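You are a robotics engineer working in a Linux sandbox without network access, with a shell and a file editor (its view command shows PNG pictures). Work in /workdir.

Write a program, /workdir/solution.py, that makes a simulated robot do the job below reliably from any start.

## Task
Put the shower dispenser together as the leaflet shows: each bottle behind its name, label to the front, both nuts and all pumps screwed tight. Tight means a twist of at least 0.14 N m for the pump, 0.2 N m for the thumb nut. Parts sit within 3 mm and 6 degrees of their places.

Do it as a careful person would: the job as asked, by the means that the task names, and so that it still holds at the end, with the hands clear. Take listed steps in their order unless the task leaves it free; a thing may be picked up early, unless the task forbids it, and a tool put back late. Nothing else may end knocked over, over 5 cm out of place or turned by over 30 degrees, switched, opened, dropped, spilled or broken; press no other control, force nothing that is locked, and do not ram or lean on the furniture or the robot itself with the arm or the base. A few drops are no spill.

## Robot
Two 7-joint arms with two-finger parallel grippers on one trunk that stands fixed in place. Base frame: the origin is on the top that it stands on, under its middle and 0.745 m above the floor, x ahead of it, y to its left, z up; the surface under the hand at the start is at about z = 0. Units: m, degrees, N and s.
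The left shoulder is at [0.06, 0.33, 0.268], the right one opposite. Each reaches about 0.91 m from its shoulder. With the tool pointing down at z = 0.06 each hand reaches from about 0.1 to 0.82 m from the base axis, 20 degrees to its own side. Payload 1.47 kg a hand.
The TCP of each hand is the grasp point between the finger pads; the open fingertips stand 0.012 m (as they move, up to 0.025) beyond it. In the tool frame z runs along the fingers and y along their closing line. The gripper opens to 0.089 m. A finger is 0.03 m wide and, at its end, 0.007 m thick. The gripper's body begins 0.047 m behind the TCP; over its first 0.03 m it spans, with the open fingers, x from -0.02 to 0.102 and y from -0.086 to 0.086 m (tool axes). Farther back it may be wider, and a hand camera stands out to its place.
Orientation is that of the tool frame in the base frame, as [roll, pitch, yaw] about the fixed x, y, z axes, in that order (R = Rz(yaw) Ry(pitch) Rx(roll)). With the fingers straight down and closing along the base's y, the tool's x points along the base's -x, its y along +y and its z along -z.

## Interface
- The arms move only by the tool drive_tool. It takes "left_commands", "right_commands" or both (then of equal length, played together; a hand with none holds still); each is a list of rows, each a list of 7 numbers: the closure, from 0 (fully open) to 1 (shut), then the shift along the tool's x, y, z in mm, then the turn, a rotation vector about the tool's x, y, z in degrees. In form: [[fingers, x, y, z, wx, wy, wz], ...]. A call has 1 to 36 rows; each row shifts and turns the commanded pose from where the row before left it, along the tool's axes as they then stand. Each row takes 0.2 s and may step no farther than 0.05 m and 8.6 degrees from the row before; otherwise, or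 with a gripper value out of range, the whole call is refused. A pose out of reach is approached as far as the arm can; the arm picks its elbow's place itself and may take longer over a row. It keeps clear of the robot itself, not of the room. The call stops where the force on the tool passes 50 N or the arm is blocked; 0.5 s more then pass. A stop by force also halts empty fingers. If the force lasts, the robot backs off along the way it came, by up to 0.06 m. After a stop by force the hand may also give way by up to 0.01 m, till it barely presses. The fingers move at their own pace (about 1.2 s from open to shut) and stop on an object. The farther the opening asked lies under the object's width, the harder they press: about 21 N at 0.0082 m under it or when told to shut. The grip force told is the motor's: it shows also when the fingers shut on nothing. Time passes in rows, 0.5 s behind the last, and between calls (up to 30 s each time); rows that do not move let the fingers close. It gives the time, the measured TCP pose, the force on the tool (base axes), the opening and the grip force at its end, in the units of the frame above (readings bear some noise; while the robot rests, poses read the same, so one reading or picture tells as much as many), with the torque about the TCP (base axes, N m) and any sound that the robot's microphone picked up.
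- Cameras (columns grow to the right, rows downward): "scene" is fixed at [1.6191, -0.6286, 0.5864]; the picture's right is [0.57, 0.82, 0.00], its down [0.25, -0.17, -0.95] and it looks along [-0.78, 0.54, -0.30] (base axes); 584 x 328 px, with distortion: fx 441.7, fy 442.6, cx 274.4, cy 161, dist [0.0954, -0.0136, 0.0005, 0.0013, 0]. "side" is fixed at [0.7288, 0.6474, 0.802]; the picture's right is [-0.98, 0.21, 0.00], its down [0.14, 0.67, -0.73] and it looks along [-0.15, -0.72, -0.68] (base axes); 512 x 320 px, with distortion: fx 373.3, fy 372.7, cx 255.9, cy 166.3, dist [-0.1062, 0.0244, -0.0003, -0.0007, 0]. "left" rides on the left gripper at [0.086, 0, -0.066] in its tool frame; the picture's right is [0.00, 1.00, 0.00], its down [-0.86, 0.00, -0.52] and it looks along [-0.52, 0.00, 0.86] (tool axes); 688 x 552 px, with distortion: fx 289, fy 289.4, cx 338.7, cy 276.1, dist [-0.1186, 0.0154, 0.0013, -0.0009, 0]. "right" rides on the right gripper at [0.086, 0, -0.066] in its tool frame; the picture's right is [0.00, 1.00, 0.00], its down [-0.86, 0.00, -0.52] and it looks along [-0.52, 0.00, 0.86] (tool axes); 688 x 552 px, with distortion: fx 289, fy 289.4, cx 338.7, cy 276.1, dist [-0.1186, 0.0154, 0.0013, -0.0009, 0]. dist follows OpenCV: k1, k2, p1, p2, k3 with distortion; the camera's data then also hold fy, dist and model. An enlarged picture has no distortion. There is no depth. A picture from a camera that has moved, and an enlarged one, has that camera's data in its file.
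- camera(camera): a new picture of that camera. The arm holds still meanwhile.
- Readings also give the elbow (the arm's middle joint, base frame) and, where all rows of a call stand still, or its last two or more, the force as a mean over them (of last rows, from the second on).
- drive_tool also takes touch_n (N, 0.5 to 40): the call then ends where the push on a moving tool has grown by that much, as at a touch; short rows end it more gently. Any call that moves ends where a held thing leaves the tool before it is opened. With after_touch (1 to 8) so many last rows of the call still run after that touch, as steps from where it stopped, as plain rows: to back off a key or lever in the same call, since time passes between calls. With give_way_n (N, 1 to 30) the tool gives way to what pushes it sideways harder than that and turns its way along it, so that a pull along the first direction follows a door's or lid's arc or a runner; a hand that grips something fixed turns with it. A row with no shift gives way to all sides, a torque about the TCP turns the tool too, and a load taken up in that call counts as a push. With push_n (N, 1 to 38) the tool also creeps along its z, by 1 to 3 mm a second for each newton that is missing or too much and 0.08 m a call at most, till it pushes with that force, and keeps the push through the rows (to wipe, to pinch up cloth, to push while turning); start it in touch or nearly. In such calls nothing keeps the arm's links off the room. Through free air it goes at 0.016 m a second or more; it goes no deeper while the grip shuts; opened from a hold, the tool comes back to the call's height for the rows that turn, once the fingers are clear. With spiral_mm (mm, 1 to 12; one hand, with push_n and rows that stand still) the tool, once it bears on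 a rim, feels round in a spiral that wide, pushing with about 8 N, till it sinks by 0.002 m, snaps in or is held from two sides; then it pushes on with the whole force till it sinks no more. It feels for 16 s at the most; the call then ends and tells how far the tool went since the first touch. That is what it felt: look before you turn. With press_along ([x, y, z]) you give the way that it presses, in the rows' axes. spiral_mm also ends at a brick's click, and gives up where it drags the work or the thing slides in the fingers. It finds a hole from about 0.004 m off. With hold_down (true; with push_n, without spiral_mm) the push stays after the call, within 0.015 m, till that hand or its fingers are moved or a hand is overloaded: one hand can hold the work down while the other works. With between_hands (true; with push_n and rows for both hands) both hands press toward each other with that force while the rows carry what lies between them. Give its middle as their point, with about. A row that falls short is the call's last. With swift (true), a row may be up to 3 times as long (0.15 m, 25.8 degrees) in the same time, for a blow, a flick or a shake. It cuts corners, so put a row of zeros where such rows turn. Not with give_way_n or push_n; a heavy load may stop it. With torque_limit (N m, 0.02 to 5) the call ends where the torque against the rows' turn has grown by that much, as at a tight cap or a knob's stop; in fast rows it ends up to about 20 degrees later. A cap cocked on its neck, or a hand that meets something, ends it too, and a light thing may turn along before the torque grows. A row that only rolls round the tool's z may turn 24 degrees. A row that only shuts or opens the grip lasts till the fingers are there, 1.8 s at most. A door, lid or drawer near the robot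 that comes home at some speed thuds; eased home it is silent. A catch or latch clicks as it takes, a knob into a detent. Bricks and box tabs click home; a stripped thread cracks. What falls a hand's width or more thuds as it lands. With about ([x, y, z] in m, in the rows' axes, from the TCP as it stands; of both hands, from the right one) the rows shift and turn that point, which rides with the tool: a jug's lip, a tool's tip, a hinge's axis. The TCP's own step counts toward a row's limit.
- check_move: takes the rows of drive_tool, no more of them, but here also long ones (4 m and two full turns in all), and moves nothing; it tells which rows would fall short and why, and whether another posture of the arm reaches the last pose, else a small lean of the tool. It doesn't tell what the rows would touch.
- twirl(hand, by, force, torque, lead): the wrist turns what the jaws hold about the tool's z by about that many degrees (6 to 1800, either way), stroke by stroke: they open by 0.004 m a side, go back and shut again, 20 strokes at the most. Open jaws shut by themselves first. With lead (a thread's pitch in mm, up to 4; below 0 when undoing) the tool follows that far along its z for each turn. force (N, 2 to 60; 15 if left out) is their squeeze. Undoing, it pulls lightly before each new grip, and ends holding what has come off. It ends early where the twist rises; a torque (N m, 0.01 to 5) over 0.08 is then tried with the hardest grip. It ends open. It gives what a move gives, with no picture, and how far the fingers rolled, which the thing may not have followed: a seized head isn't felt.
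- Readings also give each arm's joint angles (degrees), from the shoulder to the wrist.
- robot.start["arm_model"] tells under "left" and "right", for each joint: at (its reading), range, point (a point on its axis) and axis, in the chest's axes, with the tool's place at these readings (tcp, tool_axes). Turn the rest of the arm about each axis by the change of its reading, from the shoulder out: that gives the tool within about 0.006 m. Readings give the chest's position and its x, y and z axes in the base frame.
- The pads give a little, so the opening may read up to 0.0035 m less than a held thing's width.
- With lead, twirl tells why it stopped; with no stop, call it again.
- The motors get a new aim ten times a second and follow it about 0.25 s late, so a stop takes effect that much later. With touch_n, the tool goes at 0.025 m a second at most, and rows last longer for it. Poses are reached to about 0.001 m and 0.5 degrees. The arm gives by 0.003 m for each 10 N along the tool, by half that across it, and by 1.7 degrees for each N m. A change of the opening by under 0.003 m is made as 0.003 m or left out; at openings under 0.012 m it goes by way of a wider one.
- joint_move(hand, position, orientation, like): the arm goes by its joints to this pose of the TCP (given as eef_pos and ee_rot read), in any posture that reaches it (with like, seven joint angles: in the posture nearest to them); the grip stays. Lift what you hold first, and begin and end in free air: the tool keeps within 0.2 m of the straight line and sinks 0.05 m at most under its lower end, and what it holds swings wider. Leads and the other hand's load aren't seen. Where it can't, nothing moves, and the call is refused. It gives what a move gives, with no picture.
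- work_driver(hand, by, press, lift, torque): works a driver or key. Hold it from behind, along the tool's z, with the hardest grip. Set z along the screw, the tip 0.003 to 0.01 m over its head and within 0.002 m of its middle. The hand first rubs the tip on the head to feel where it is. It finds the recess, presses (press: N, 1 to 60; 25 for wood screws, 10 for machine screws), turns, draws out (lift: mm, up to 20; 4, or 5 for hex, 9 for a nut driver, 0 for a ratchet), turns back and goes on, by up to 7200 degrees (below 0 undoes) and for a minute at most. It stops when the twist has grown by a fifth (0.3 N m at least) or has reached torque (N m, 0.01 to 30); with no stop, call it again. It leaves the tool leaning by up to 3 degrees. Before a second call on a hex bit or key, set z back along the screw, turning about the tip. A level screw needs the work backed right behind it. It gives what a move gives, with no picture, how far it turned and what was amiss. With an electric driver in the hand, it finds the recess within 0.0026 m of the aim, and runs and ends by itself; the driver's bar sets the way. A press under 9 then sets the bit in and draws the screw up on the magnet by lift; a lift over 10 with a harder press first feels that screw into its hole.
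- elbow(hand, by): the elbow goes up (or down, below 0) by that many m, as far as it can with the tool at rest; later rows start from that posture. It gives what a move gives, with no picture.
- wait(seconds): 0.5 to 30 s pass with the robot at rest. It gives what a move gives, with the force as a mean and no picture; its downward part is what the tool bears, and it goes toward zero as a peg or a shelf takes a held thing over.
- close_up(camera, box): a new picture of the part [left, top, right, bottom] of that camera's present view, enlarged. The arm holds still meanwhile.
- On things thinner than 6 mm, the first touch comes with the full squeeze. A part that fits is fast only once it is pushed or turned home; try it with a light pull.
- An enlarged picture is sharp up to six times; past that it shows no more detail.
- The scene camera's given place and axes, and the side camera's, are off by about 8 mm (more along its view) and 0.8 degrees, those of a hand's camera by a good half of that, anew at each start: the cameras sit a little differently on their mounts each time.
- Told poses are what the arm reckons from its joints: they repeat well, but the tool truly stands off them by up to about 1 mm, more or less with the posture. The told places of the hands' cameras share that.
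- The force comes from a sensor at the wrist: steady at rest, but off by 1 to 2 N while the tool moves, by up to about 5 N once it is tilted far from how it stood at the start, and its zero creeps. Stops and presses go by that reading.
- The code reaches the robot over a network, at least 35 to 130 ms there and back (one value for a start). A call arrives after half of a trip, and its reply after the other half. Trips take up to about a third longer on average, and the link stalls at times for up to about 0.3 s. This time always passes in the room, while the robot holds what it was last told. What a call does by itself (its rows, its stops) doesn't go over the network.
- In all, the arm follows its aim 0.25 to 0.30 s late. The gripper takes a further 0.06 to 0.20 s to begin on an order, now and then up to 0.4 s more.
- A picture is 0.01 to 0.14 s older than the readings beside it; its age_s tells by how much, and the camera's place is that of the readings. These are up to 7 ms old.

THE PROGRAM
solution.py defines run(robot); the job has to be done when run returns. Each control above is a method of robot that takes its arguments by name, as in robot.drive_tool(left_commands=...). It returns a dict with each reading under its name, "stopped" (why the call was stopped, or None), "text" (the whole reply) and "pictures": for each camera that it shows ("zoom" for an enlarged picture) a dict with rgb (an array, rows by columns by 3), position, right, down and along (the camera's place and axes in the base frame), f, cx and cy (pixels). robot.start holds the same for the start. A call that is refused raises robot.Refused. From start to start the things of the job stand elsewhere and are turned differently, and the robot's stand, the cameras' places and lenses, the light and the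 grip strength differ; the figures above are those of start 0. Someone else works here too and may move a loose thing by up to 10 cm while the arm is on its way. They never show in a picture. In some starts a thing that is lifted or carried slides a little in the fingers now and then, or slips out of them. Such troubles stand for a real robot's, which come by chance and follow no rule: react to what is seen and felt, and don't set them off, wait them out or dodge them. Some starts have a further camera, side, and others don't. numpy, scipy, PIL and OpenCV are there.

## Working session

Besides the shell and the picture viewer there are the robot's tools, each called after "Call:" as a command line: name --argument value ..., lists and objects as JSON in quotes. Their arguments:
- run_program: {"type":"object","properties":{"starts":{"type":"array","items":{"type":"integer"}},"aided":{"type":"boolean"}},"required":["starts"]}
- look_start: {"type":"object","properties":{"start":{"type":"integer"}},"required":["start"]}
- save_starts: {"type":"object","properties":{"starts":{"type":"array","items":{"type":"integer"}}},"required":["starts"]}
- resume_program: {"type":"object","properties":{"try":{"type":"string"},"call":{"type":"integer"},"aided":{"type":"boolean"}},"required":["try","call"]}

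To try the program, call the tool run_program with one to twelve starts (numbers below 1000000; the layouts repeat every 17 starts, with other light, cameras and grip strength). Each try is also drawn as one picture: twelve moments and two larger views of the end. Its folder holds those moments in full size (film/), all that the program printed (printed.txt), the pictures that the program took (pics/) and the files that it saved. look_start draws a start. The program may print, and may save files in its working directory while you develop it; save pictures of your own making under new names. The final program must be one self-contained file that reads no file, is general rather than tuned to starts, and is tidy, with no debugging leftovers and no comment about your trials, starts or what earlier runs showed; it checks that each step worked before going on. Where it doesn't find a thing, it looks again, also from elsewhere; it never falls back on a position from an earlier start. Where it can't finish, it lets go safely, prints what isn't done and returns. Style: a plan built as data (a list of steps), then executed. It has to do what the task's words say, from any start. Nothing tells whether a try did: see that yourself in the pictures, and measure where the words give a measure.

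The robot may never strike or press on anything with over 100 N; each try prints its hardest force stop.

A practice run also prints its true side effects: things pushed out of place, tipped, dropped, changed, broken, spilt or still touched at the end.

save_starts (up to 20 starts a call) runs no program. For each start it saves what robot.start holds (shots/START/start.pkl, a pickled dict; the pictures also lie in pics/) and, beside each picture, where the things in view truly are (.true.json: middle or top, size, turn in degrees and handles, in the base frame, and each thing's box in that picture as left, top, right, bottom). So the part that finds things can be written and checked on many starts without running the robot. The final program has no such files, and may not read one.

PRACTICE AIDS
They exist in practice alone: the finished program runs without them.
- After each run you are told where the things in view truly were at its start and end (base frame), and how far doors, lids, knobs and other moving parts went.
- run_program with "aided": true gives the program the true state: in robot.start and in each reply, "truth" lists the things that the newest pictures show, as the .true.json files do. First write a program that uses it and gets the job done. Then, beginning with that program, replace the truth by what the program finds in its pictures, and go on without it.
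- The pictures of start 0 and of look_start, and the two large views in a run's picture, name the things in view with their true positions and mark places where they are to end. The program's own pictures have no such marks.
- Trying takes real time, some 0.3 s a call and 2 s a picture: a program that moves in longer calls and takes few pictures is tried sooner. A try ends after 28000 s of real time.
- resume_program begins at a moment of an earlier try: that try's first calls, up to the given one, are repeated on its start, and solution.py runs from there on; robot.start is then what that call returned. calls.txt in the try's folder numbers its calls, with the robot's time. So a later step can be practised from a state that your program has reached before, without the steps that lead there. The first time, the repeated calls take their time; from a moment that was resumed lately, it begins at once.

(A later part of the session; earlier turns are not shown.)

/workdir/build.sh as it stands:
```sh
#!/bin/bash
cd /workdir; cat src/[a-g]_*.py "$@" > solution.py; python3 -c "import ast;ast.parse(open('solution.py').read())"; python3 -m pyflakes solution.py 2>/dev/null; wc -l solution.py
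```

```bash
cd /workdir && cat src/f_hands.py
```

```text
# ---------------------------------------------------------------- picking up and setting down

@dataclass(frozen=True)
class Handle:
    """How a kind of part is gripped, and the heights over its seat that matter when it is set down."""
    width: float
    play: float
    lowest: float
    lowest_aslant: float
    lined_up: float
    first_touch: float
    slack: float
    spiral_mm: float


HANDLES = {
    "bottle": Handle(2 * NECK_RADIUS, 0.026, 0.1065, 0.107, 0.050, 0.032, 0.006, 3),
    "bar": Handle(2 * BAR_HALF[0], 0.018, -0.004, 0, 0.045, 0.032, 0.008, 2),
    "nut": Handle(2 * NUT_RADIUS, 0.017, 0.003, 0.001, 0.030, 0.013, 0.0035, 3),
    "pump": Handle(2 * COLLAR_RADIUS, 0.016, 0.0035, -0.003, 0.125, 0.012, 0.003, 4),
}
ALL_ROUND = tuple(range(-180, 180, 15))
GRIP_YAWS = {"bottle": ALL_ROUND, "bar": (-90, 90), "nut": ALL_ROUND, "pump": (0, 180)}
LEANS = (0, 10, -10, 20, -20, 30, -30)

# Further places by which a lying part can be shifted, each with the width there.
SPARE_GRIPS = {
    "bottle": [((0, 0, z), 2 * BOTTLE_HALF) for z in (0.025, 0.055, 0.085)],
    "bar": [((0, y, 0.002), 2 * BAR_HALF[0]) for y in (-0.115, 0.115)],
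    "nut": [((0, 0, NUT_HEIGHT / 2), NUT_HEIGHT)],
    "pump": [((0, 0, z), 2 * TUBE_RADIUS) for z in np.arange(-0.08, -0.015, 0.01)],
}
PARKING = {"left": np.array([0.28, 0.30, 0.42]), "right": np.array([0.30, -0.42, 0.40])}
LOOKING_HEIGHT = 0.32
EASY = 5

# Where the hand passes, as steps back along the fingers and up from its grip.
PICK_PATH = ((0, 0), (0.02, 0), (0.05, 0), (0.075, 0), (0.075, 0.05), (0, 0.03), (0, 0.06), (0, 0.1))
PLACE_PATH = ((0, 0), (0, 0.03), (0.06, 0))


def hold_of(kind, yaw, lean=0.0, aslant=False):
    """The tool's pose in the frame of the part that it holds."""
    handle, angle = HANDLES[kind], np.radians(lean)
    height = (handle.lowest_aslant if aslant else handle.lowest) + 0.008 * np.cos(angle) + 0.015 * abs(np.sin(angle))
    return tool_pose((0, 0, height), yaw, (0, lean, 0)) @ pose((0, 0, 0.008 - fingertip_reach(handle.width)))


def holds_of(part, shifting):
    """Ways to hold a part as it rests: how awkward each is, the hold, and the width between the fingers."""
    kind, width = part.kind, HANDLES[part.kind].width
    if not fallen(part):
        for yaw, lean in product(GRIP_YAWS[kind], LEANS):
            yield abs(lean) / 7 + (yaw / 50) ** 2 * (kind == "bottle"), hold_of(kind, yaw, lean), width
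    elif overturned(part):
        for yaw, lean in product(ALL_ROUND, LEANS if shifting else (60,)):
            yield 0, upside_down(NUT_HEIGHT) @ hold_of(kind, yaw, lean, aslant=True), width
    else:
        for roll, slant, side in product((0, 20, -20), (30, 45, 60, 75, 90), (0, 1)):
            hold = hold_of(kind, bearing(part.frame[2]) + roll + 180 * side, slant * (2 * side - 1), aslant=True)
            yield abs(roll) / 12 + (kind == "nut" and slant == 45), hold, width
    lengthwise = part.frame[:3, 1 if kind == "bar" else 2]
    if shifting and abs(lengthwise[2]) < (0.65 if kind == "pump" else 0.4):
        rolls = (0, 8, -8, 16, -16) if kind == "pump" else (0,)
        for (point, width), turn, lean, roll in product(SPARE_GRIPS[kind], (0, 180), range(-35, 36, 5), rolls):
            tool = tool_pose(apply(part.frame, point), bearing(lengthwise) + turn + 90 * (kind == "nut"), (roll, lean, 0))
            hold = inverse(part.frame) @ backed(tool, fingertip_reach(width) - 0.006)
            yield 1 + 15 * norm(np.subtract(point, HEARTS[kind])) + abs(roll) / 12 + abs(lean) / 40, hold, width


def off_the_floor(part, hold, width):
    """The hold, raised as far as the fingertips need to clear what the part lies on."""
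    floor = max(underside(part.kind, part.frame), 0)
    if not fallen(part):
        floor = min(floor, BOARD_TOP)
    tips = apply(part.frame @ hold, pairs((-0.015, 0.015), (-width / 2 - 0.007, width / 2 + 0.007), fingertip_reach(width)))
    return inverse(part.frame) @ raised(part.frame @ hold, max(0, floor + 0.001 - tips[:, 2].min()))


@cache
def hand_above_tips(opening):
    points = hand_points(opening)
    return points[points[:, 2] < fingertip_reach(opening) - 0.012]


def backed(tool, distance):
    return tool @ pose((0, 0, -distance))


@dataclass
class Grasp:
    part: Part
    arm: Arm
    hold: np.ndarray
    width: float
    goal: np.ndarray
    cost: float
    origin: np.ndarray = None

    @property
    def place(self):
        return self.goal @ self.hold

    @property
    def firm(self):
        return max(self.width - 0.005, 0.001) < self.arm.opening < self.width + 0.005

    @property
    def opening(self):
        return self.width + HANDLES[self.part.kind].play


class Hands:
    """The two arms; one works while the other is parked."""

    def __init__(self, link, bench):
        self.bench = bench
        self.arms = [Arm(link, "right"), Arm(link, "left")]
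        self.grasp, self.failed_picks = None, []

    def use(self, arm):
        for other in self.arms:
            if other is not arm:
                self.park(other)

    def park(self, arm):
        spot = PARKING[arm.name]
        if norm(arm.position - spot) > 0.02:
            self.travel(arm, tool_pose(spot, arm.azimuth(spot)))

    def nearest(self, spot):
        """The arm that reaches this spot at ease, by preference the one already at work."""
        return max(self.arms, key=lambda arm: min(arm.spare_reach(tool_pose(spot, 0)), 0.05)
                   + 0.2 * min(arm.side * spot[1], -0.05) - 0.01 * norm(arm.position - spot))

    def own_body(self, arm, parked=False):
        """Rough boxes round the trunk and the other hand."""
        other = next(other for other in self.arms if other is not arm)
        tool = tool_pose(PARKING[other.name], other.azimuth(PARKING[other.name])) if parked else other.tool
        return [Box(np.eye(4), (-0.1, -0.05, 0), (0.125, 0.05, 0.6)), Box(tool, (-0.07, -0.1, -0.5), (0.12, 0.1, 0.03))]

    def obstacles(self, arm, without=None, parked=False):
        return self.bench.obstacles(without) + self.own_body(arm, parked)

    def travel(self, arm, target):
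        """Rise enough to clear everything, cross over and come down. Far or sharply turning moves
        go by the joints, which keeps the elbow up; with a load, only the turning ones do."""
        points, load = hand_points(max(arm.opening, FULL_OPENING * (1 - arm.closure))), self.grasp
        if load:
            points = np.vstack([points, apply(inverse(load.hold), outline(load.part.kind))])
        things, body = self.bench.obstacles(load and load.part), self.own_body(arm)
        start, best = arm.aim, (-np.inf, 0, [])
        by_joints = max(leant(start), leant(target)) > 35 and norm(turn_of(inverse(start) @ target)) > 20
        by_joints |= not load and (arm.strayed or norm((target - start)[:2, 3]) > 0.15)
        lowest = min(start[2, 3], target[2, 3], 0.36)
        if by_joints:
            lowest = 0.36 if load and load.part.kind != "nut" else LOOKING_HEIGHT
        for height in np.arange(lowest, 0.40, 0.015):
            first, last = (arm.within_reach(raised(tool, max(0, height - tool[2, 3]))) for tool in (start, target))
            legs = [first, *arm.detour(first, last), last]
            passing = [apply(tool, points) for tool in arm.sweep(legs[1:], first) or [last]]
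            room, elbow_room = (min(clearance(cloud, boxes, 0.015) for cloud in passing) for boxes in (things, body))
            # The arm keeps clear of the robot by itself, so that counts for less.
            if room + elbow_room / 10 > best[0] + 0.001:
                best = (room + elbow_room / 10, room, legs)
            if min(room, elbow_room) > 0.014:
                break
        _, room, legs = best
        if room < 0:
            raise Setback(f"the {arm.name} hand finds no free way")
        pace = {"speed": 0.15} if load else {"speed": 0.3, "brisk": True}
        if not by_joints:
            arm.move(*legs, *[target] * bool(load), **pace)
        else:
            try:
                arm.move(legs[0], **pace)
            except Setback:
                if load or arm.position[2] < 0.28:
                    raise
            if load:
                arm.swing(arm.within_reach(tool_pose(legs[-1][:3, 3], tool_yaw(legs[-1]))))
            arm.swing(legs[-1])
        if not arm.stands_at(target):
            arm.move(target, speed=0.15 if load else 0.2)

    def look_around(self, centre, arm=None, back=0.07, zoom=1):
        """Views of a spot from four sides, from above everything."""
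        spot = np.r_[centre[:2], LOOKING_HEIGHT]
        arm, views = arm or self.nearest(spot), []
        self.use(arm)
        arm.set_opening(FULL_OPENING)
        for turn in np.array([-135, -45, 45, 135]) * (-1 if arm.wrist_turn(arm.aim) > 0 else 1):
            stand = apply(upright(spot, arm.azimuth(spot) + turn), (back, 0, 0))
            tool = arm.within_reach(tool_pose(stand, arm.azimuth(stand) + turn))
            if arm.reaches(tool) and clearance(apply(tool, hand_points(FULL_OPENING)), self.obstacles(arm)) > 0.012:
                self.travel(arm, tool)
                views.append(arm.look(centre, zoom))
        return views

    def look_at_front(self, bottle):
        """A view of a standing bottle's front face, from close above it."""
        eye = apply(bottle.frame, (0.11, 0, 0.27))
        for lean, turn, arm in product((0, 20, 35), (0, 35, -35), sorted(self.arms, key=lambda arm: -arm.side * eye[1])):
            tool = tool_pose(eye, heading(bottle.frame) + turn, (0, lean, 0)) @ pose(-CAMERA)
            points = apply(tool, hand_points(FULL_OPENING))
            if arm.reaches(tool) and clearance(points, self.obstacles(arm, parked=True)) > 0.012:
                self.use(arm)
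                arm.set_opening(FULL_OPENING)
                self.travel(arm, tool)
                return arm.look()
        raise Setback(f"no hand can look at that face of the {bottle.name}")

    def options(self, part, goals, shifting_holds):
        """Each grasp that has both the part and one of the goals in reach."""
        lying, righting = fallen(part), fallen(part) and not shifting_holds
        turns = range(0, 360, 30) if righting else (0, 180) if part.kind == "bar" else (0,)
        for (awkward, hold, width), arm in product(shifting_holds or holds_of(part, shifting=False), self.arms):
            hold, setting = off_the_floor(part, hold, width), np.eye(4)
            pick = part.frame @ hold
            if leant(pick) > 66 or not (arm.reaches(pick) and arm.reaches(raised(pick, 0.15))):
                continue
            if righting and overturned(part):
                # One hold cannot turn a nut right over, so it is first laid on its side.
                setting = resting("nut", tool_pose((0, 0, 0), 0, (0, -30, 0)) @ inverse(hold))
            awkward += 4 * max(0, -arm.side * pick[1, 3]) + 3 * sum(
                other is arm and np.abs(failed - pick).max() < 0.3 for other, failed in self.failed_picks)
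            for (rank, goal), turn in product(enumerate(goals), turns):
                if part.kind == "nut" and not lying:
                    goal = upright(goal[:3, 3], arm.azimuth(goal[:3, 3]) - tool_yaw(hold))
                grasp = Grasp(part, arm, hold, width, goal @ pose(turn=(0, 0, turn)) @ setting, awkward + 0.1 * rank)
                place = grasp.place
                if leant(place) < 66 and arm.reaches(place) and arm.reaches(raised(place, 0.13)):
                    spare = min(map(arm.spare_reach, (pick, raised(pick, 0.15), place, raised(place, 0.13))))
                    grasp.cost += 60 * max(0, (0.06 if righting else 0.02) - spare)
                    grasp.cost += abs(wrap(tool_yaw(place) - tool_yaw(pick))) / 180 + sum(
                        (arm.wrist_turn(tool) / 170) ** 2 + lying * (leant(tool) / 50) ** 2 for tool in (pick, place))
                    yield grasp

    def best_grasp(self, part, goals, shifting_holds=(), limit=np.inf):
        """The least awkward grasp that leaves hand and arm room where the part is and where it goes, or None."""
        boxes = {arm: self.obstacles(arm, part, parked=True) for arm in self.arms}
        best, rooms = None, {}

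        def room_along(grasp, tool, path):
            arm, key = grasp.arm, (grasp.arm, tool.tobytes())
            if key not in rooms:
                rooms[key] = clearance(arm.forearm_points(tool), boxes[arm], 0.012) if fallen(part) else 0.012
                for back, up in path:
                    if rooms[key] > 0.002:
                        points = apply(raised(backed(tool, back), up), hand_above_tips(grasp.opening))
                        rooms[key] = clearance(points, boxes[arm], rooms[key])
            return rooms[key]

        for grasp in sorted(self.options(part, goals, shifting_holds), key=lambda grasp: grasp.cost):
            if grasp.cost >= limit:
                break
            room = room_along(grasp, part.frame @ grasp.hold, PICK_PATH)
            if room > 0.002:
                room = min(room, room_along(grasp, grasp.place, PLACE_PATH))
                grasp.cost += (0.012 - room) * 400
            if room > 0.002 and grasp.cost < limit:
                best, limit = grasp, grasp.cost
        return best

    def shifting_grasp(self, part, limit):
        """A grasp that shifts the part to where its next move is less awkward than the limit, or toward there."""
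        holds = sorted(holds_of(part, shifting=True), key=lambda hold: hold[0])
        holds = list(islice((hold for hold in holds if self.best_grasp(part, [raised(part.frame, 0.1)], [hold])), 100))
        if not holds:
            return None
        rests, places, better = part.frame, self.bench.resting_places(part), []
        for frame in places:
            part.frame = frame
            trial = self.best_grasp(part, self.bench.next_places(part)[:2], limit=limit)
            better += [(trial.cost, frame)] if trial else []
            if sum(cost < EASY - 1 for cost, _ in better) == 8:
                break
        part.frame = rests
        if not better:
            return None
        goals = [frame for _, frame in sorted(better, key=lambda place: place[0])[:12]]

        def way_left(frame):
            return norm((frame - goals[0])[:2, 3])

        halfway = sorted((frame for frame in places if way_left(frame) < way_left(rests) - 0.08), key=way_left)
        return self.best_grasp(part, goals, holds) or self.best_grasp(part, halfway[::len(halfway) // 60 + 1], holds)

    def take(self, grasp):
        """Pick the part up from where it is seen to be just before."""
        part, arm, expected = grasp.part, grasp.arm, grasp.part.frame
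        self.failed_picks.append((arm, part.frame @ grasp.hold))
        self.use(arm)
        arm.set_opening(grasp.opening)
        self.travel(arm, backed(part.frame @ grasp.hold, 0.075))
        match = self.bench.recheck(part, [arm.look()])
        if norm(part.frame[:3, 3] - expected[:3, 3]) > 0.008 or match < (0.62 if part.last_seen is None else 0.35):
            self.bench.lose(part)
            raise Setback(f"the {part.name} is not where it was seen")
        pick = part.frame @ grasp.hold
        arm.move(backed(pick, 0.07))
        if arm.approach(pick, touch=5) and norm(arm.position - pick[:3, 3]) > 0.005:
            self.bench.lose(part)
            raise Setback(f"the fingers met something on the way to the {part.name}")
        arm.grip()
        if not grasp.firm:
            self.bench.lose(part)
            raise Setback(f"the fingers did not close on the {part.name}")
        across = apply(inverse(arm.tool), heart(part))[1]
        grasp.origin, grasp.hold = part.frame, inverse(part.frame) @ arm.tool @ pose((0, across, 0))
        self.grasp = grasp
        self.bench.fitted.discard(part)

    def keep_hold(self):
        """Make sure that the load is still in the fingers, and note where it is."""
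        grasp = self.grasp
        grasp.part.frame = grasp.arm.tool @ inverse(grasp.hold)
        if not grasp.firm:
            raise Setback(f"the {grasp.part.name} slipped out of the fingers")

    def draw_out(self):
        """Draw a fallen part sideways from under whatever would be in the way of lifting it."""
        grasp, arm = self.grasp, self.grasp.arm
        boxes, hand = self.bench.obstacles(grasp.part), apply(arm.aim, hand_above_tips(grasp.width))
        load = apply(grasp.part.frame, outline(grasp.part.kind))
        swept = np.vstack([hand, *[load + UP * height for height in np.arange(0.03, 0.15, 0.02)]])
        for shift in np.vstack([np.zeros(3), *[ring(radius, 0.004, 12) for radius in (0.01, 0.02, 0.03, 0.04)]]):
            if clearance(swept + shift, boxes) > 0:
                arm.approach(pose(shift) @ arm.aim, touch=5)
                return

    def carry(self):
        """Lift the load clear and bring it over its goal."""
        grasp = self.grasp
        arm, kind = grasp.arm, grasp.part.kind
        standing_pump = kind == "pump" and not fallen(grasp.part)
        if fallen(grasp.part):
            self.draw_out()
        arm.move(raised(arm.aim, TUBE_LENGTH + 0.015 if standing_pump else 0.03), speed=0.08)
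        self.keep_hold()
        self.travel(arm, raised(grasp.place, HANDLES[kind].lined_up))

    def look_at_load(self):
        """See how the load now sits in the fingers; returns the view."""
        grasp = self.grasp
        self.keep_hold()
        view = grasp.arm.look()
        self.bench.in_fingers(grasp.part, view, grasp.arm.tool)
        grasp.hold = inverse(grasp.part.frame) @ grasp.arm.tool
        return view

    def thread_tube(self):
        """Feel a pump's tube into the opening under it, then let the collar down toward its seat."""
        grasp, arm = self.grasp, self.grasp.arm
        for aside in ((0, 0), (0.006, 0), (-0.006, 0), (0, 0.006), (0, -0.006), (0.012, 0), (-0.012, 0)):
            place = pose(upright((0, 0, 0), tool_yaw(grasp.place))[:3, :2] @ aside) @ grasp.place
            arm.move(raised(place, TUBE_LENGTH + 0.014), speed=0.08)
            touched = arm.approach(raised(place, TUBE_LENGTH - 0.008), touch=2)
            self.keep_hold()
            if not touched:
                return arm.move(raised(grasp.place, 0.04), speed=0.06)
            arm.move(raised(arm.aim, 0.008))
        raise Setback(f"the tube of {grasp.part.name} does not go in")

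    def lower(self, feel=True):
        """Set the load down by touch; tells whether it reached its goal."""
        grasp, arm = self.grasp, self.grasp.arm
        handle = HANDLES[grasp.part.kind]
        arm.move(raised(grasp.place, handle.first_touch), speed=0.08)
        arm.approach(raised(grasp.place, -0.004), touch=3, speed=0.015)
        self.keep_hold()
        if feel and arm.position[2] - grasp.place[2, 3] > handle.slack:
            downward = arm.aim[:3, :3].T @ -UP
            arm.drive([np.zeros(6)] * 3, push_n=4, spiral_mm=handle.spiral_mm, press_along=downward.tolist())
            self.keep_hold()
        return arm.position[2] - grasp.place[2, 3] < handle.slack

    def release(self):
        grasp, arm = self.grasp, self.grasp.arm
        grasp.part.frame, self.grasp, self.failed_picks = grasp.goal, None, []
        arm.grip(grasp.width + 0.012)
        arm.move(backed(arm.aim, 0.06))

    def set_aside(self, goal):
        """Bring the load to a plain standing place and leave it there."""
        grasp = self.grasp
        grasp.goal = goal
        self.carry()
        self.look_at_load()
        if grasp.part.kind == "pump" and tilt(goal) < 25:
            self.thread_tube()
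        self.lower(feel=False)
        self.release()
        self.bench.lose(grasp.part)

    def let_go(self):
        """After a setback: put a load back, open the fingers and draw back."""
        grasp = self.grasp
        if grasp and grasp.firm:
            try:
                self.set_aside(grasp.origin if tilt(grasp.origin) < 25 else grasp.goal)
            except Setback:
                if self.grasp and grasp.firm:
                    grasp.arm.approach(raised(grasp.arm.aim, -grasp.arm.position[2]), touch=3)
        if self.grasp:
            self.bench.lose(grasp.part, grasp.arm.tool @ inverse(grasp.hold))
            self.grasp = None
        for arm in self.arms:
            if arm.closure > 0.9:
                arm.grip(arm.opening + 0.014)
            if arm.position[2] < 0.25:
                arm.drive(arm.rows_through([arm.within_reach(backed(arm.aim, 0.06))], 0.08, 30))
```

```bash
cd /workdir && cat src/g_job.py; cat dev_noscrew.py dev_drop.py dev_log.py falls.py lg.sh
```

```text
# ---------------------------------------------------------------- the job

STROKE = 270


class Job:
    def __init__(self, robot):
        self.link = Link(robot)
        self.bench = Bench()
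        self.hands = Hands(self.link, self.bench)
        self.views = [View(robot.start["pictures"][arm.name], arm) for arm in self.hands.arms
                      if arm.name in robot.start["pictures"]]
        self.overviews = cycle([(0.45, 0.0), (0.45, -0.25), (0.45, 0.25)])

    def find_holder(self):
        """Find the holder, and let both cameras learn their true places from it."""
        bench = self.bench
        views, self.views = self.views or self.hands.look_around(next(self.overviews)), []
        for view in views:
            view.lens.board = Lens().board * np.percentile(view.rgb[view.clear > 0], 65) / 125
            view.renew()
        bench.holder.frame = bench.spot_holder(views)
        if bench.holder.frame is None:
            raise Setback("the holder is not in sight")
        views = []
        for arm in self.hands.arms:
            views += self.hands.look_around(bench.holder.frame[:3, 3] + (0, 0.05 * arm.side, 0), arm, back=0.02)
        if not bench.calibrate(views):
            raise Setback("the holder and its name plates are not seen clearly")
        self.views = views

    def find_parts(self):
        bench = self.bench
        for part in bench.parts.values():
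            part.frame = None
        for names, side in ((PUMPS, 1), (BOTTLES, -1)):
            group = [bench.parts[name] for name in names]
            spots = [part.frame[:3, 3] for part in group if bench.find(part, self.views)]
            views = self.hands.look_around(np.mean(spots or [apply(bench.holder.frame, (0, 0.25 * side, 0))], axis=0))
            self.views += views
            for part in group:
                part.frame = None
            for part in group:
                bench.find(part, views)
        for part in bench.parts.values():
            if part.frame is None and not bench.find(part, self.views):
                self.search(part)
            elif part.kind == "bottle":
                self.find_label(part, self.views)
        bench.settle(self.views)

    def find_label(self, bottle, views):
        """Look at the faces of a standing bottle that are in doubt, until it is clear which one bears the label."""
        for _ in range(4):
            if self.bench.turn_to_label(bottle, views):
                return
            views = views + [self.hands.look_at_front(bottle)]
        raise Setback(f"the label of the {bottle.name} is not to be found")

    def search(self, part):
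        """Look for a part round where it was last, then over the whole board; returns the wide views that show it."""
        bench = self.bench
        if part.frame is not None:
            bench.lose(part)
        hints = []
        centres = [apply(bench.holder.frame, (0.05, y, 0)) for y in (0, -0.25, 0.25)]
        if part.last_seen is not None:
            hints = [part.last_seen, bench.goal(part)]
            centres.insert(0, part.last_seen[:3, 3])
        for centre in centres:
            views = self.hands.look_around(centre)
            if not bench.find(part, views, hints, any_rest=True):
                continue
            zoom = ZOOMS[part.kind]
            if zoom > 1 or norm((heart(part) - centre)[:2]) > 0.06:
                closer = self.hands.look_around(heart(part), back=0.1, zoom=zoom)
                if not bench.find(part, closer, [part.frame], any_rest=True, sure=0.95):
                    continue
                views += closer if zoom == 1 else []
            if part.kind == "bottle" and not fallen(part):
                try:
                    self.find_label(part, views)
                except Setback:
                    bench.lose(part)
                    raise
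            return views
        raise Setback(f"the {part.name} is not to be found")

    def grasp_for_goal(self, part):
        """A grasp that takes the part to its goal. If it is hemmed in or has fallen, it is first shifted or stood up."""
        bench, hands = self.bench, self.hands
        for _ in range(7):
            grasp = hands.best_grasp(part, bench.next_places(part))
            if grasp and not fallen(part):
                return grasp
            if not grasp or grasp.cost > EASY:
                grasp = hands.shifting_grasp(part, grasp.cost - 2 if grasp else np.inf) or grasp
            if not grasp:
                break
            hands.take(grasp)
            hands.set_aside(grasp.goal)
            self.search(part)
        bench.lose(part)
        raise Setback(f"no hand can get the {part.name} to its place")

    def fit_part(self, name):
        """Bring a part to its place: a bottle into its pocket, the bar, a nut or a pump onto its thread."""
        bench, hands, part = self.bench, self.hands, self.bench.parts[name]
        if bench.holder_in_doubt:
            bench.regain_holder(hands.look_around(bench.holder.frame[:3, 3]))
        if part.frame is None:
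            for other in bench.disturbed(part, self.search(part)):
                self.search(other)
        if not bench.in_place(part):
            grasp, part.screwed = self.grasp_for_goal(part), 0.0
            hands.take(grasp)
            hands.carry()
            self.seat(grasp)
            hands.release()
            self.check(part, grasp.arm, bench.in_place)
        bench.fitted.add(part)

    def seat(self, grasp):
        """Line the load up with its place, by sight, and set it down there."""
        bench, hands, part = self.bench, self.hands, grasp.part
        turn = pose(turn=(0, 0, heading(inverse(bench.goal(part)) @ grasp.goal)))
        for _ in range(3):
            bench.follow_holder([hands.look_at_load()])
            grasp.goal = bench.goal(part) @ turn
            if part.kind == "pump":
                if grasp.arm.position[2] - grasp.place[2, 3] > TUBE_LENGTH:
                    hands.thread_tube()
                bench.follow_neck(part, hands.look_at_load())
                grasp.goal = bench.goal(part)
            if hands.lower():
                return
            grasp.arm.move(raised(grasp.arm.aim, 0.025), speed=0.08)
        raise Setback(f"the {part.name} does not go down on its seat")

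    def check(self, part, arm, as_it_should):
        """Look at a part from just above it and, if that leaves a doubt, from all sides."""
        bench, view = self.bench, arm.look()
        bench.follow_holder([view])
        spread = (0.003, 0.003, 0.002, 0, 0, 0 if part.kind == "nut" else 3)
        if bench.recheck(part, [view], spread) < 0.5 or not as_it_should(part):
            self.search(part)
        if not as_it_should(part):
            raise Setback(f"the {part.name} does not sit as it should")

    def screw(self, name):
        """Turn a nut or a pump down its thread, stroke by stroke, and tighten it."""
        part = self.bench.parts[name]
        self.fit_part(name)
        thread, arm = THREADS[part.kind], self.hands.nearest(part.frame[:3, 3])
        self.hover(arm, part)
        if self.bench.recheck(part, [arm.look()], (0.002, 0.002, 0.0003, 0, 0, 3 * (part.kind == "pump"))) < 0.4:
            self.search(part)
            self.fit_part(name)
            self.hover(arm, part)
        snug = False
        while part.screwed < thread.travel + 400:
            room = self.grip_for_stroke(arm, part)
            if not snug:
                fast = int(np.clip(thread.travel - 60 - part.screwed, 0, room) // 18)
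                snug = self.twist(arm, part, [18] * fast + [4] * int((room - 18 * fast) // 4), torque_limit=0.12)
            elif self.twist(arm, part, [1.5] * 36, torque_limit=thread.twist):
                # The wrist swings back a little where it stops; the fingers slip before this pull can do harm.
                self.twist(arm, part, [3] * (thread.last_pull // 3))
                break
            else:
                snug = False
        else:
            raise Setback(f"{name} does not come tight")
        arm.grip(HANDLES[part.kind].width + 0.012)
        arm.move(raised(arm.aim, 0.06))
        self.check(part, arm, self.bench.screwed_down)
        self.bench.fitted.add(part)

    def hover(self, arm, part):
        self.hands.use(arm)
        arm.set_opening(HANDLES[part.kind].width + 0.012)
        self.hands.travel(arm, raised(self.stroke_start(arm, part)[0], 0.055))

    def stroke_start(self, arm, part):
        """The grip on a threaded part that has the wrist far back and spares a nozzle, and its yaw."""
        yaw = arm.azimuth(part.frame[:3, 3]) + STROKE / 2
        if part.kind == "pump":
            yaw = min(yaw, heading(part.frame) + 15 + 180 * np.floor((yaw + 15 - heading(part.frame)) / 180))
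        return upright(part.frame[:3, 3], 0) @ hold_of(part.kind, yaw), yaw

    def grip_for_stroke(self, arm, part):
        """Take a fresh grip on a threaded part; gives the turn that the wrist then has room for."""
        width, (tool, yaw) = HANDLES[part.kind].width, self.stroke_start(arm, part)
        hovering = arm.position[2] - tool[2, 3] > 0.02
        if not hovering:
            arm.grip(width + 0.012)
        if part.kind == "nut" and not hovering:
            arm.move(tool, brisk=True)
        else:
            arm.move(raised(arm.aim, 0 if hovering else 0.042), raised(tool, 0.042), brisk=True)
            if arm.approach(tool, touch=5):
                raise Setback(f"the fingers met something beside {part.name}")
        arm.grip()
        if abs(arm.opening - width) > 0.005:
            self.bench.lose(part)
            raise Setback(f"the fingers did not close on {part.name}")
        return yaw - arm.azimuth(part.frame[:3, 3]) + STROKE / 2

    def twist(self, arm, part, steps, **options):
        """Turn the gripped part clockwise, following its thread down; tells whether the twist stopped that."""
        thread, yaw = THREADS[part.kind], arm.yaw
        left = max(0, thread.travel - part.screwed)
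        sinking = np.diff(np.minimum(np.cumsum([0, *steps]), left)) / 360 * thread.pitch
        stopped = arm.drive([np.array([0, 0, down, 0, 0, step]) for down, step in zip(sinking, steps)], **options)
        turn = yaw - arm.yaw
        part.frame = part.frame @ pose((0, 0, -min(turn, left) / 360 * thread.pitch), (0, 0, -turn))
        part.screwed += turn
        return stopped is not None

    def inspect(self):
        """Look the finished work over from all sides."""
        bench = self.bench
        views = self.hands.look_around(bench.holder.frame[:3, 3], back=0.04)
        bench.follow_holder(views)
        matches = fit(views, dict.fromkeys(bench.parts.values(), (0.003, 0.003, 0.002, 0, 0, 3)), bench.known)
        amiss = [part.name for part, match in matches.items()
                 if match < 0.35 or not (bench.screwed_down if part.kind in THREADS else bench.in_place)(part)]
        if amiss:
            raise Setback("not seen in place: " + ", ".join(amiss))

    def clear_hands(self):
        for arm in self.hands.arms:
            self.hands.park(arm)


PLAN = [("find the holder", Job.find_holder), ("find the parts", Job.find_parts)]
PLAN += [(f"stand the {name} behind its name", Job.fit_part, name) for name in BOTTLES]
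PLAN += [("lay the locking bar over the necks", Job.fit_part, "locking bar")]
PLAN += [step for name in NUTS + PUMPS
         for step in ((f"set {name} on its thread", Job.fit_part, name), (f"screw {name} tight", Job.screw, name))]
PLAN += [("look the work over", Job.inspect), ("clear the hands", Job.clear_hands)]
ATTEMPTS = 8


def carry_out(job, title, action, *arguments):
    """Try a step until it works; tells whether it did."""
    for _ in range(ATTEMPTS):
        try:
            action(job, *arguments)
            return True
        except Setback as setback:
            print(f"{title}: {setback}")
        with suppress(Setback):
            job.hands.let_go()
    return False


def run(robot):
    job = Job(robot)
    for number, step in enumerate(PLAN):
        if not carry_out(job, *step):
            with suppress(Setback):
                job.clear_hands()
            print("Not done:", "; ".join(step[0] for step in PLAN[number:]))
            return
    print("The dispenser is put together.")
PLAN = [s for s in PLAN if s[1] not in (Job.screw, Job.inspect)]


# ==== dev only: stage falls by opening the fingers on the way
DROP = {"bottle": 0.3, "bar": 0.4, "nut": 0.5, "pump": 0.5}
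_carry = Hands.carry; _dropped = set(); _rng = [None]
def _staged(self):
    grasp = self.grasp; arm = grasp.arm
    if _rng[0] is None: _rng[0] = np.random.default_rng(int(abs(arm.link.robot.start["left_eef_pos"][0] * 1e4 + arm.link.robot.start["right_eef_pos"][1] * 1e6)))
    if grasp.part.name in _dropped: return _carry(self)
    _dropped.add(grasp.part.name)
    if _rng[0].random() > DROP[grasp.part.kind]: return _carry(self)
    row = int(_rng[0].integers(2, 10)); calls = [0]; plain = arm.drive
    def drive(rows, **o):
        calls[0] += 1
        if calls[0] != 2: return plain(rows, **o)
        k = min(row, max(0, len(rows) - 3)); wide = float(1 - (HANDLES[grasp.part.kind].width + 0.008) / FULL_OPENING)
        rows = np.array(rows[:k + 3], float)
        commands = [[1.0 if i < k else wide, *(r[:3] * 1000).tolist(), *r[3:].tolist()] for i, r in enumerate(rows)][-36:]
        arm.run("drive_tool", **{f"{arm.name}_commands": commands})
        del arm.drive
        arm.grip(HANDLES[grasp.part.kind].width + 0.012); arm.grip()
        print("STAGED FALL of", grasp.part.name, np.round(arm.position, 3).tolist())
        return "the held thing left the tool"
    arm.drive = drive
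    try: return _carry(self)
    finally: arm.__dict__.pop("drive", None)
Hands.carry = _staged
ATTEMPTS = 5
_carry_out = carry_out
def carry_out(job, title, *a):
    ok = _carry_out(job, title, *a)
    if not ok: print("GAVE UP", title)
    return ok or not title.startswith(("find", "stand", "lay"))


# ==== dev only
import json as _json, traceback as _tb, time as _time, sys as _sys, pickle as _pk
_count = [0]; _truth = [None]; _job = [None]
_act = Link.act
def _callers():
    f = _sys._getframe(2); out = []
    while f:
        if f.f_code.co_name not in ("look", "_logged", "run", "act", "wrapped"): out.append(f.f_code.co_name)
        if len(out) == 2: break
        f = f.f_back
    return "<".join(out)
def _logged(self, control, **arguments):
    _count[0] += 1
    log = open("log.txt", "a")
    try:
        r = _act(self, control, **arguments)
    except Setback as s:
        print(_count[0], control, "REFUSED", s, file=log); raise
    h = arguments.get("hand") or arguments.get("camera") or ("left" if "left_commands" in arguments else "right")
    if r.get("pictures"):
        tag = _callers(); _truth[0] = r.get("truth")
        b = _job[0].bench
        with open("truth.jsonl", "a") as f:
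            f.write(_json.dumps({"call": _count[0], "tag": tag, "cams": list(r["pictures"]), "cam": h, "truth": r.get("truth"),
                "state": {k: v for k, v in self.state.items() if k.startswith(h)},
                "lens": {a.name: [a.lens.frame, a.lens.board] for a in _job[0].hands.arms},
                "parts": {p.name: p.frame for p in b.known}, "pockets": b.pockets}, default=lambda o: np.asarray(o).tolist()) + "\n")
        print(_count[0], control, h, tag, file=log)
    elif h + "_eef_pos" in r:
        ex = [x for x in r["text"].split("\n") if not x.startswith(("t:", "left_", "right_", "chest", "left joints", "right joints"))]
        rows = arguments.get(h + "_commands", [])
        opts = {k: (np.round(np.array(v, float), 2).tolist()) for k, v in arguments.items() if not k.endswith("_commands") and k not in ("hand", "position", "orientation", "like")}
        print(_count[0], "%.0f" % r.get("t", 0), h[0], control[:5], len(rows), opts or "", r[h + "_eef_pos"], r[h + "_ee_rot"], "F", r[h + "_contact_force"], "M", r[h + "_moment"],
              "op", r[h + "_opening"], r[h + "_finger_force"], "j", [round(x) for x in r[h + "_joint angles"]][::2], " | ".join(ex), file=log)
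        if "leant" in r["text"] or "thud" in r["text"] or "crack" in r["text"]: print("NOTE", " | ".join(ex)[:150])
    return r
Link.act = _logged
_print = print
def print(*a, **k):
    if "file" not in k:
        _print(*a, file=open("log.txt", "a"))
        a = (f"[{_count[0]}]",) + a
    _print(*a, **k)
def _note(*a): _print("  #", *a, file=open("log.txt", "a"))
def _d(a, b):
    d = inverse(a) @ b; return np.round(np.r_[d[:3, 3] * 1000, turn_of(d)], 1).tolist()
_fit = fit; _last = [None]
def fit(*a, **k):
    r = _fit(*a, **k); _last[0] = {p.name: round(m, 2) for p, m in r.items()}; return r
def _wrap(cls, name, part_of):
    inner = getattr(cls, name)
    def wrapped(self, *a, **k):
        p = part_of(self, a); before = p.frame
        try: r = inner(self, *a, **k)
        except Setback: _note(name, p.name, "SETBACK", _last[0]); raise
        _note(name, p.name, r if r is None or isinstance(r, (bool, np.bool_)) else round(r, 2), _last[0],
              _d(before, p.frame) if before is not None and p.frame is not None else None if p.frame is None else ("at", _d(self.holder.frame, p.frame)))
        return r
    setattr(cls, name, wrapped)
_wrap(Bench, "recheck", lambda s, a: a[0]); _wrap(Bench, "in_fingers", lambda s, a: a[0]); _wrap(Bench, "find", lambda s, a: a[0])
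_wrap(Bench, "follow_holder", lambda s, a: s.holder); _wrap(Bench, "follow_neck", lambda s, a: s.bottle_under(a[0])); _wrap(Bench, "calibrate", lambda s, a: s.holder)
_init = Job.__init__
def _i(self, robot): _job[0] = self; _init(self, robot)
Job.__init__ = _i
def _titled(title, action):
    def go(job, *a):
        _note("STEP", title); action(job, *a)
        if title.startswith("screw"): _note("turned", round(job.bench.parts[a[0]].screwed))
    return go
PLAN = [(s[0], _titled(s[0], s[1]), *s[2:]) for s in PLAN]
_run = run
def run(robot):
    t0 = _time.time()
    try:
        _run(robot)
    except Exception:
        print(_tb.format_exc())
    b = _job[0].bench
    for p in b.known[1:]: _note("end", p.name, _d(b.holder.frame, p.frame))
    print("real time", round(_time.time() - t0), "cpu", round(_time.process_time()), "turned", [round(p.screwed) for p in b.parts.values() if p.screwed])
import sys,re
for run in sys.argv[1:]:
    print('=====',run); on=False; last=None; n=0
    for l in open(f'runs/{run}/log.txt'):
        l=l.rstrip(); m=re.match(r'(\d+) ',l)
        if m: n=int(m.group(1))
        if 'STAGED' in l or 'left the tool;' in l and m: on=True; cur=None
        if l.startswith('  # STEP'):
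            t=l[9:]
            if on and cur is None: cur=t
            elif on and t!=cur: on=False; print('   -> next step at',n)
            continue
        if not on or m or l.startswith('NOTE heard') or 'left the tool' in l: continue
        if 'follow_holder' in l: continue
        l=re.sub(r"\{'[^']*': ([\d.]+)\}",r'\1',l).replace('  # ','').replace(', ',' ').replace('.0 ',' ').replace('-0 ','0 ')
        l=re.sub(r'^(stand|set|lay) [^:]*:','!!',l)
        if l!=last: print(n,l[:130])
        last=l
#!/bin/bash
# lg.sh rundir from to
awk -v a=$2 -v b=$3 '{ if ($1 ~ /^[0-9]+$/) n=$1; if (n>=a && n<=b) print }' runs/$1/log.txt | sed 's/; the commanded pose[^|]*//; s/the force on the tool changed by as much as was asked/TOUCH/; s/ hand)/)/' | cut -c1-${4:-330}
```

```bash
cd /workdir && cp -r src src_v6 && ./build.sh dev_noscrew.py dev_drop.py dev_log.py
```

```text
1908 solution.py
```

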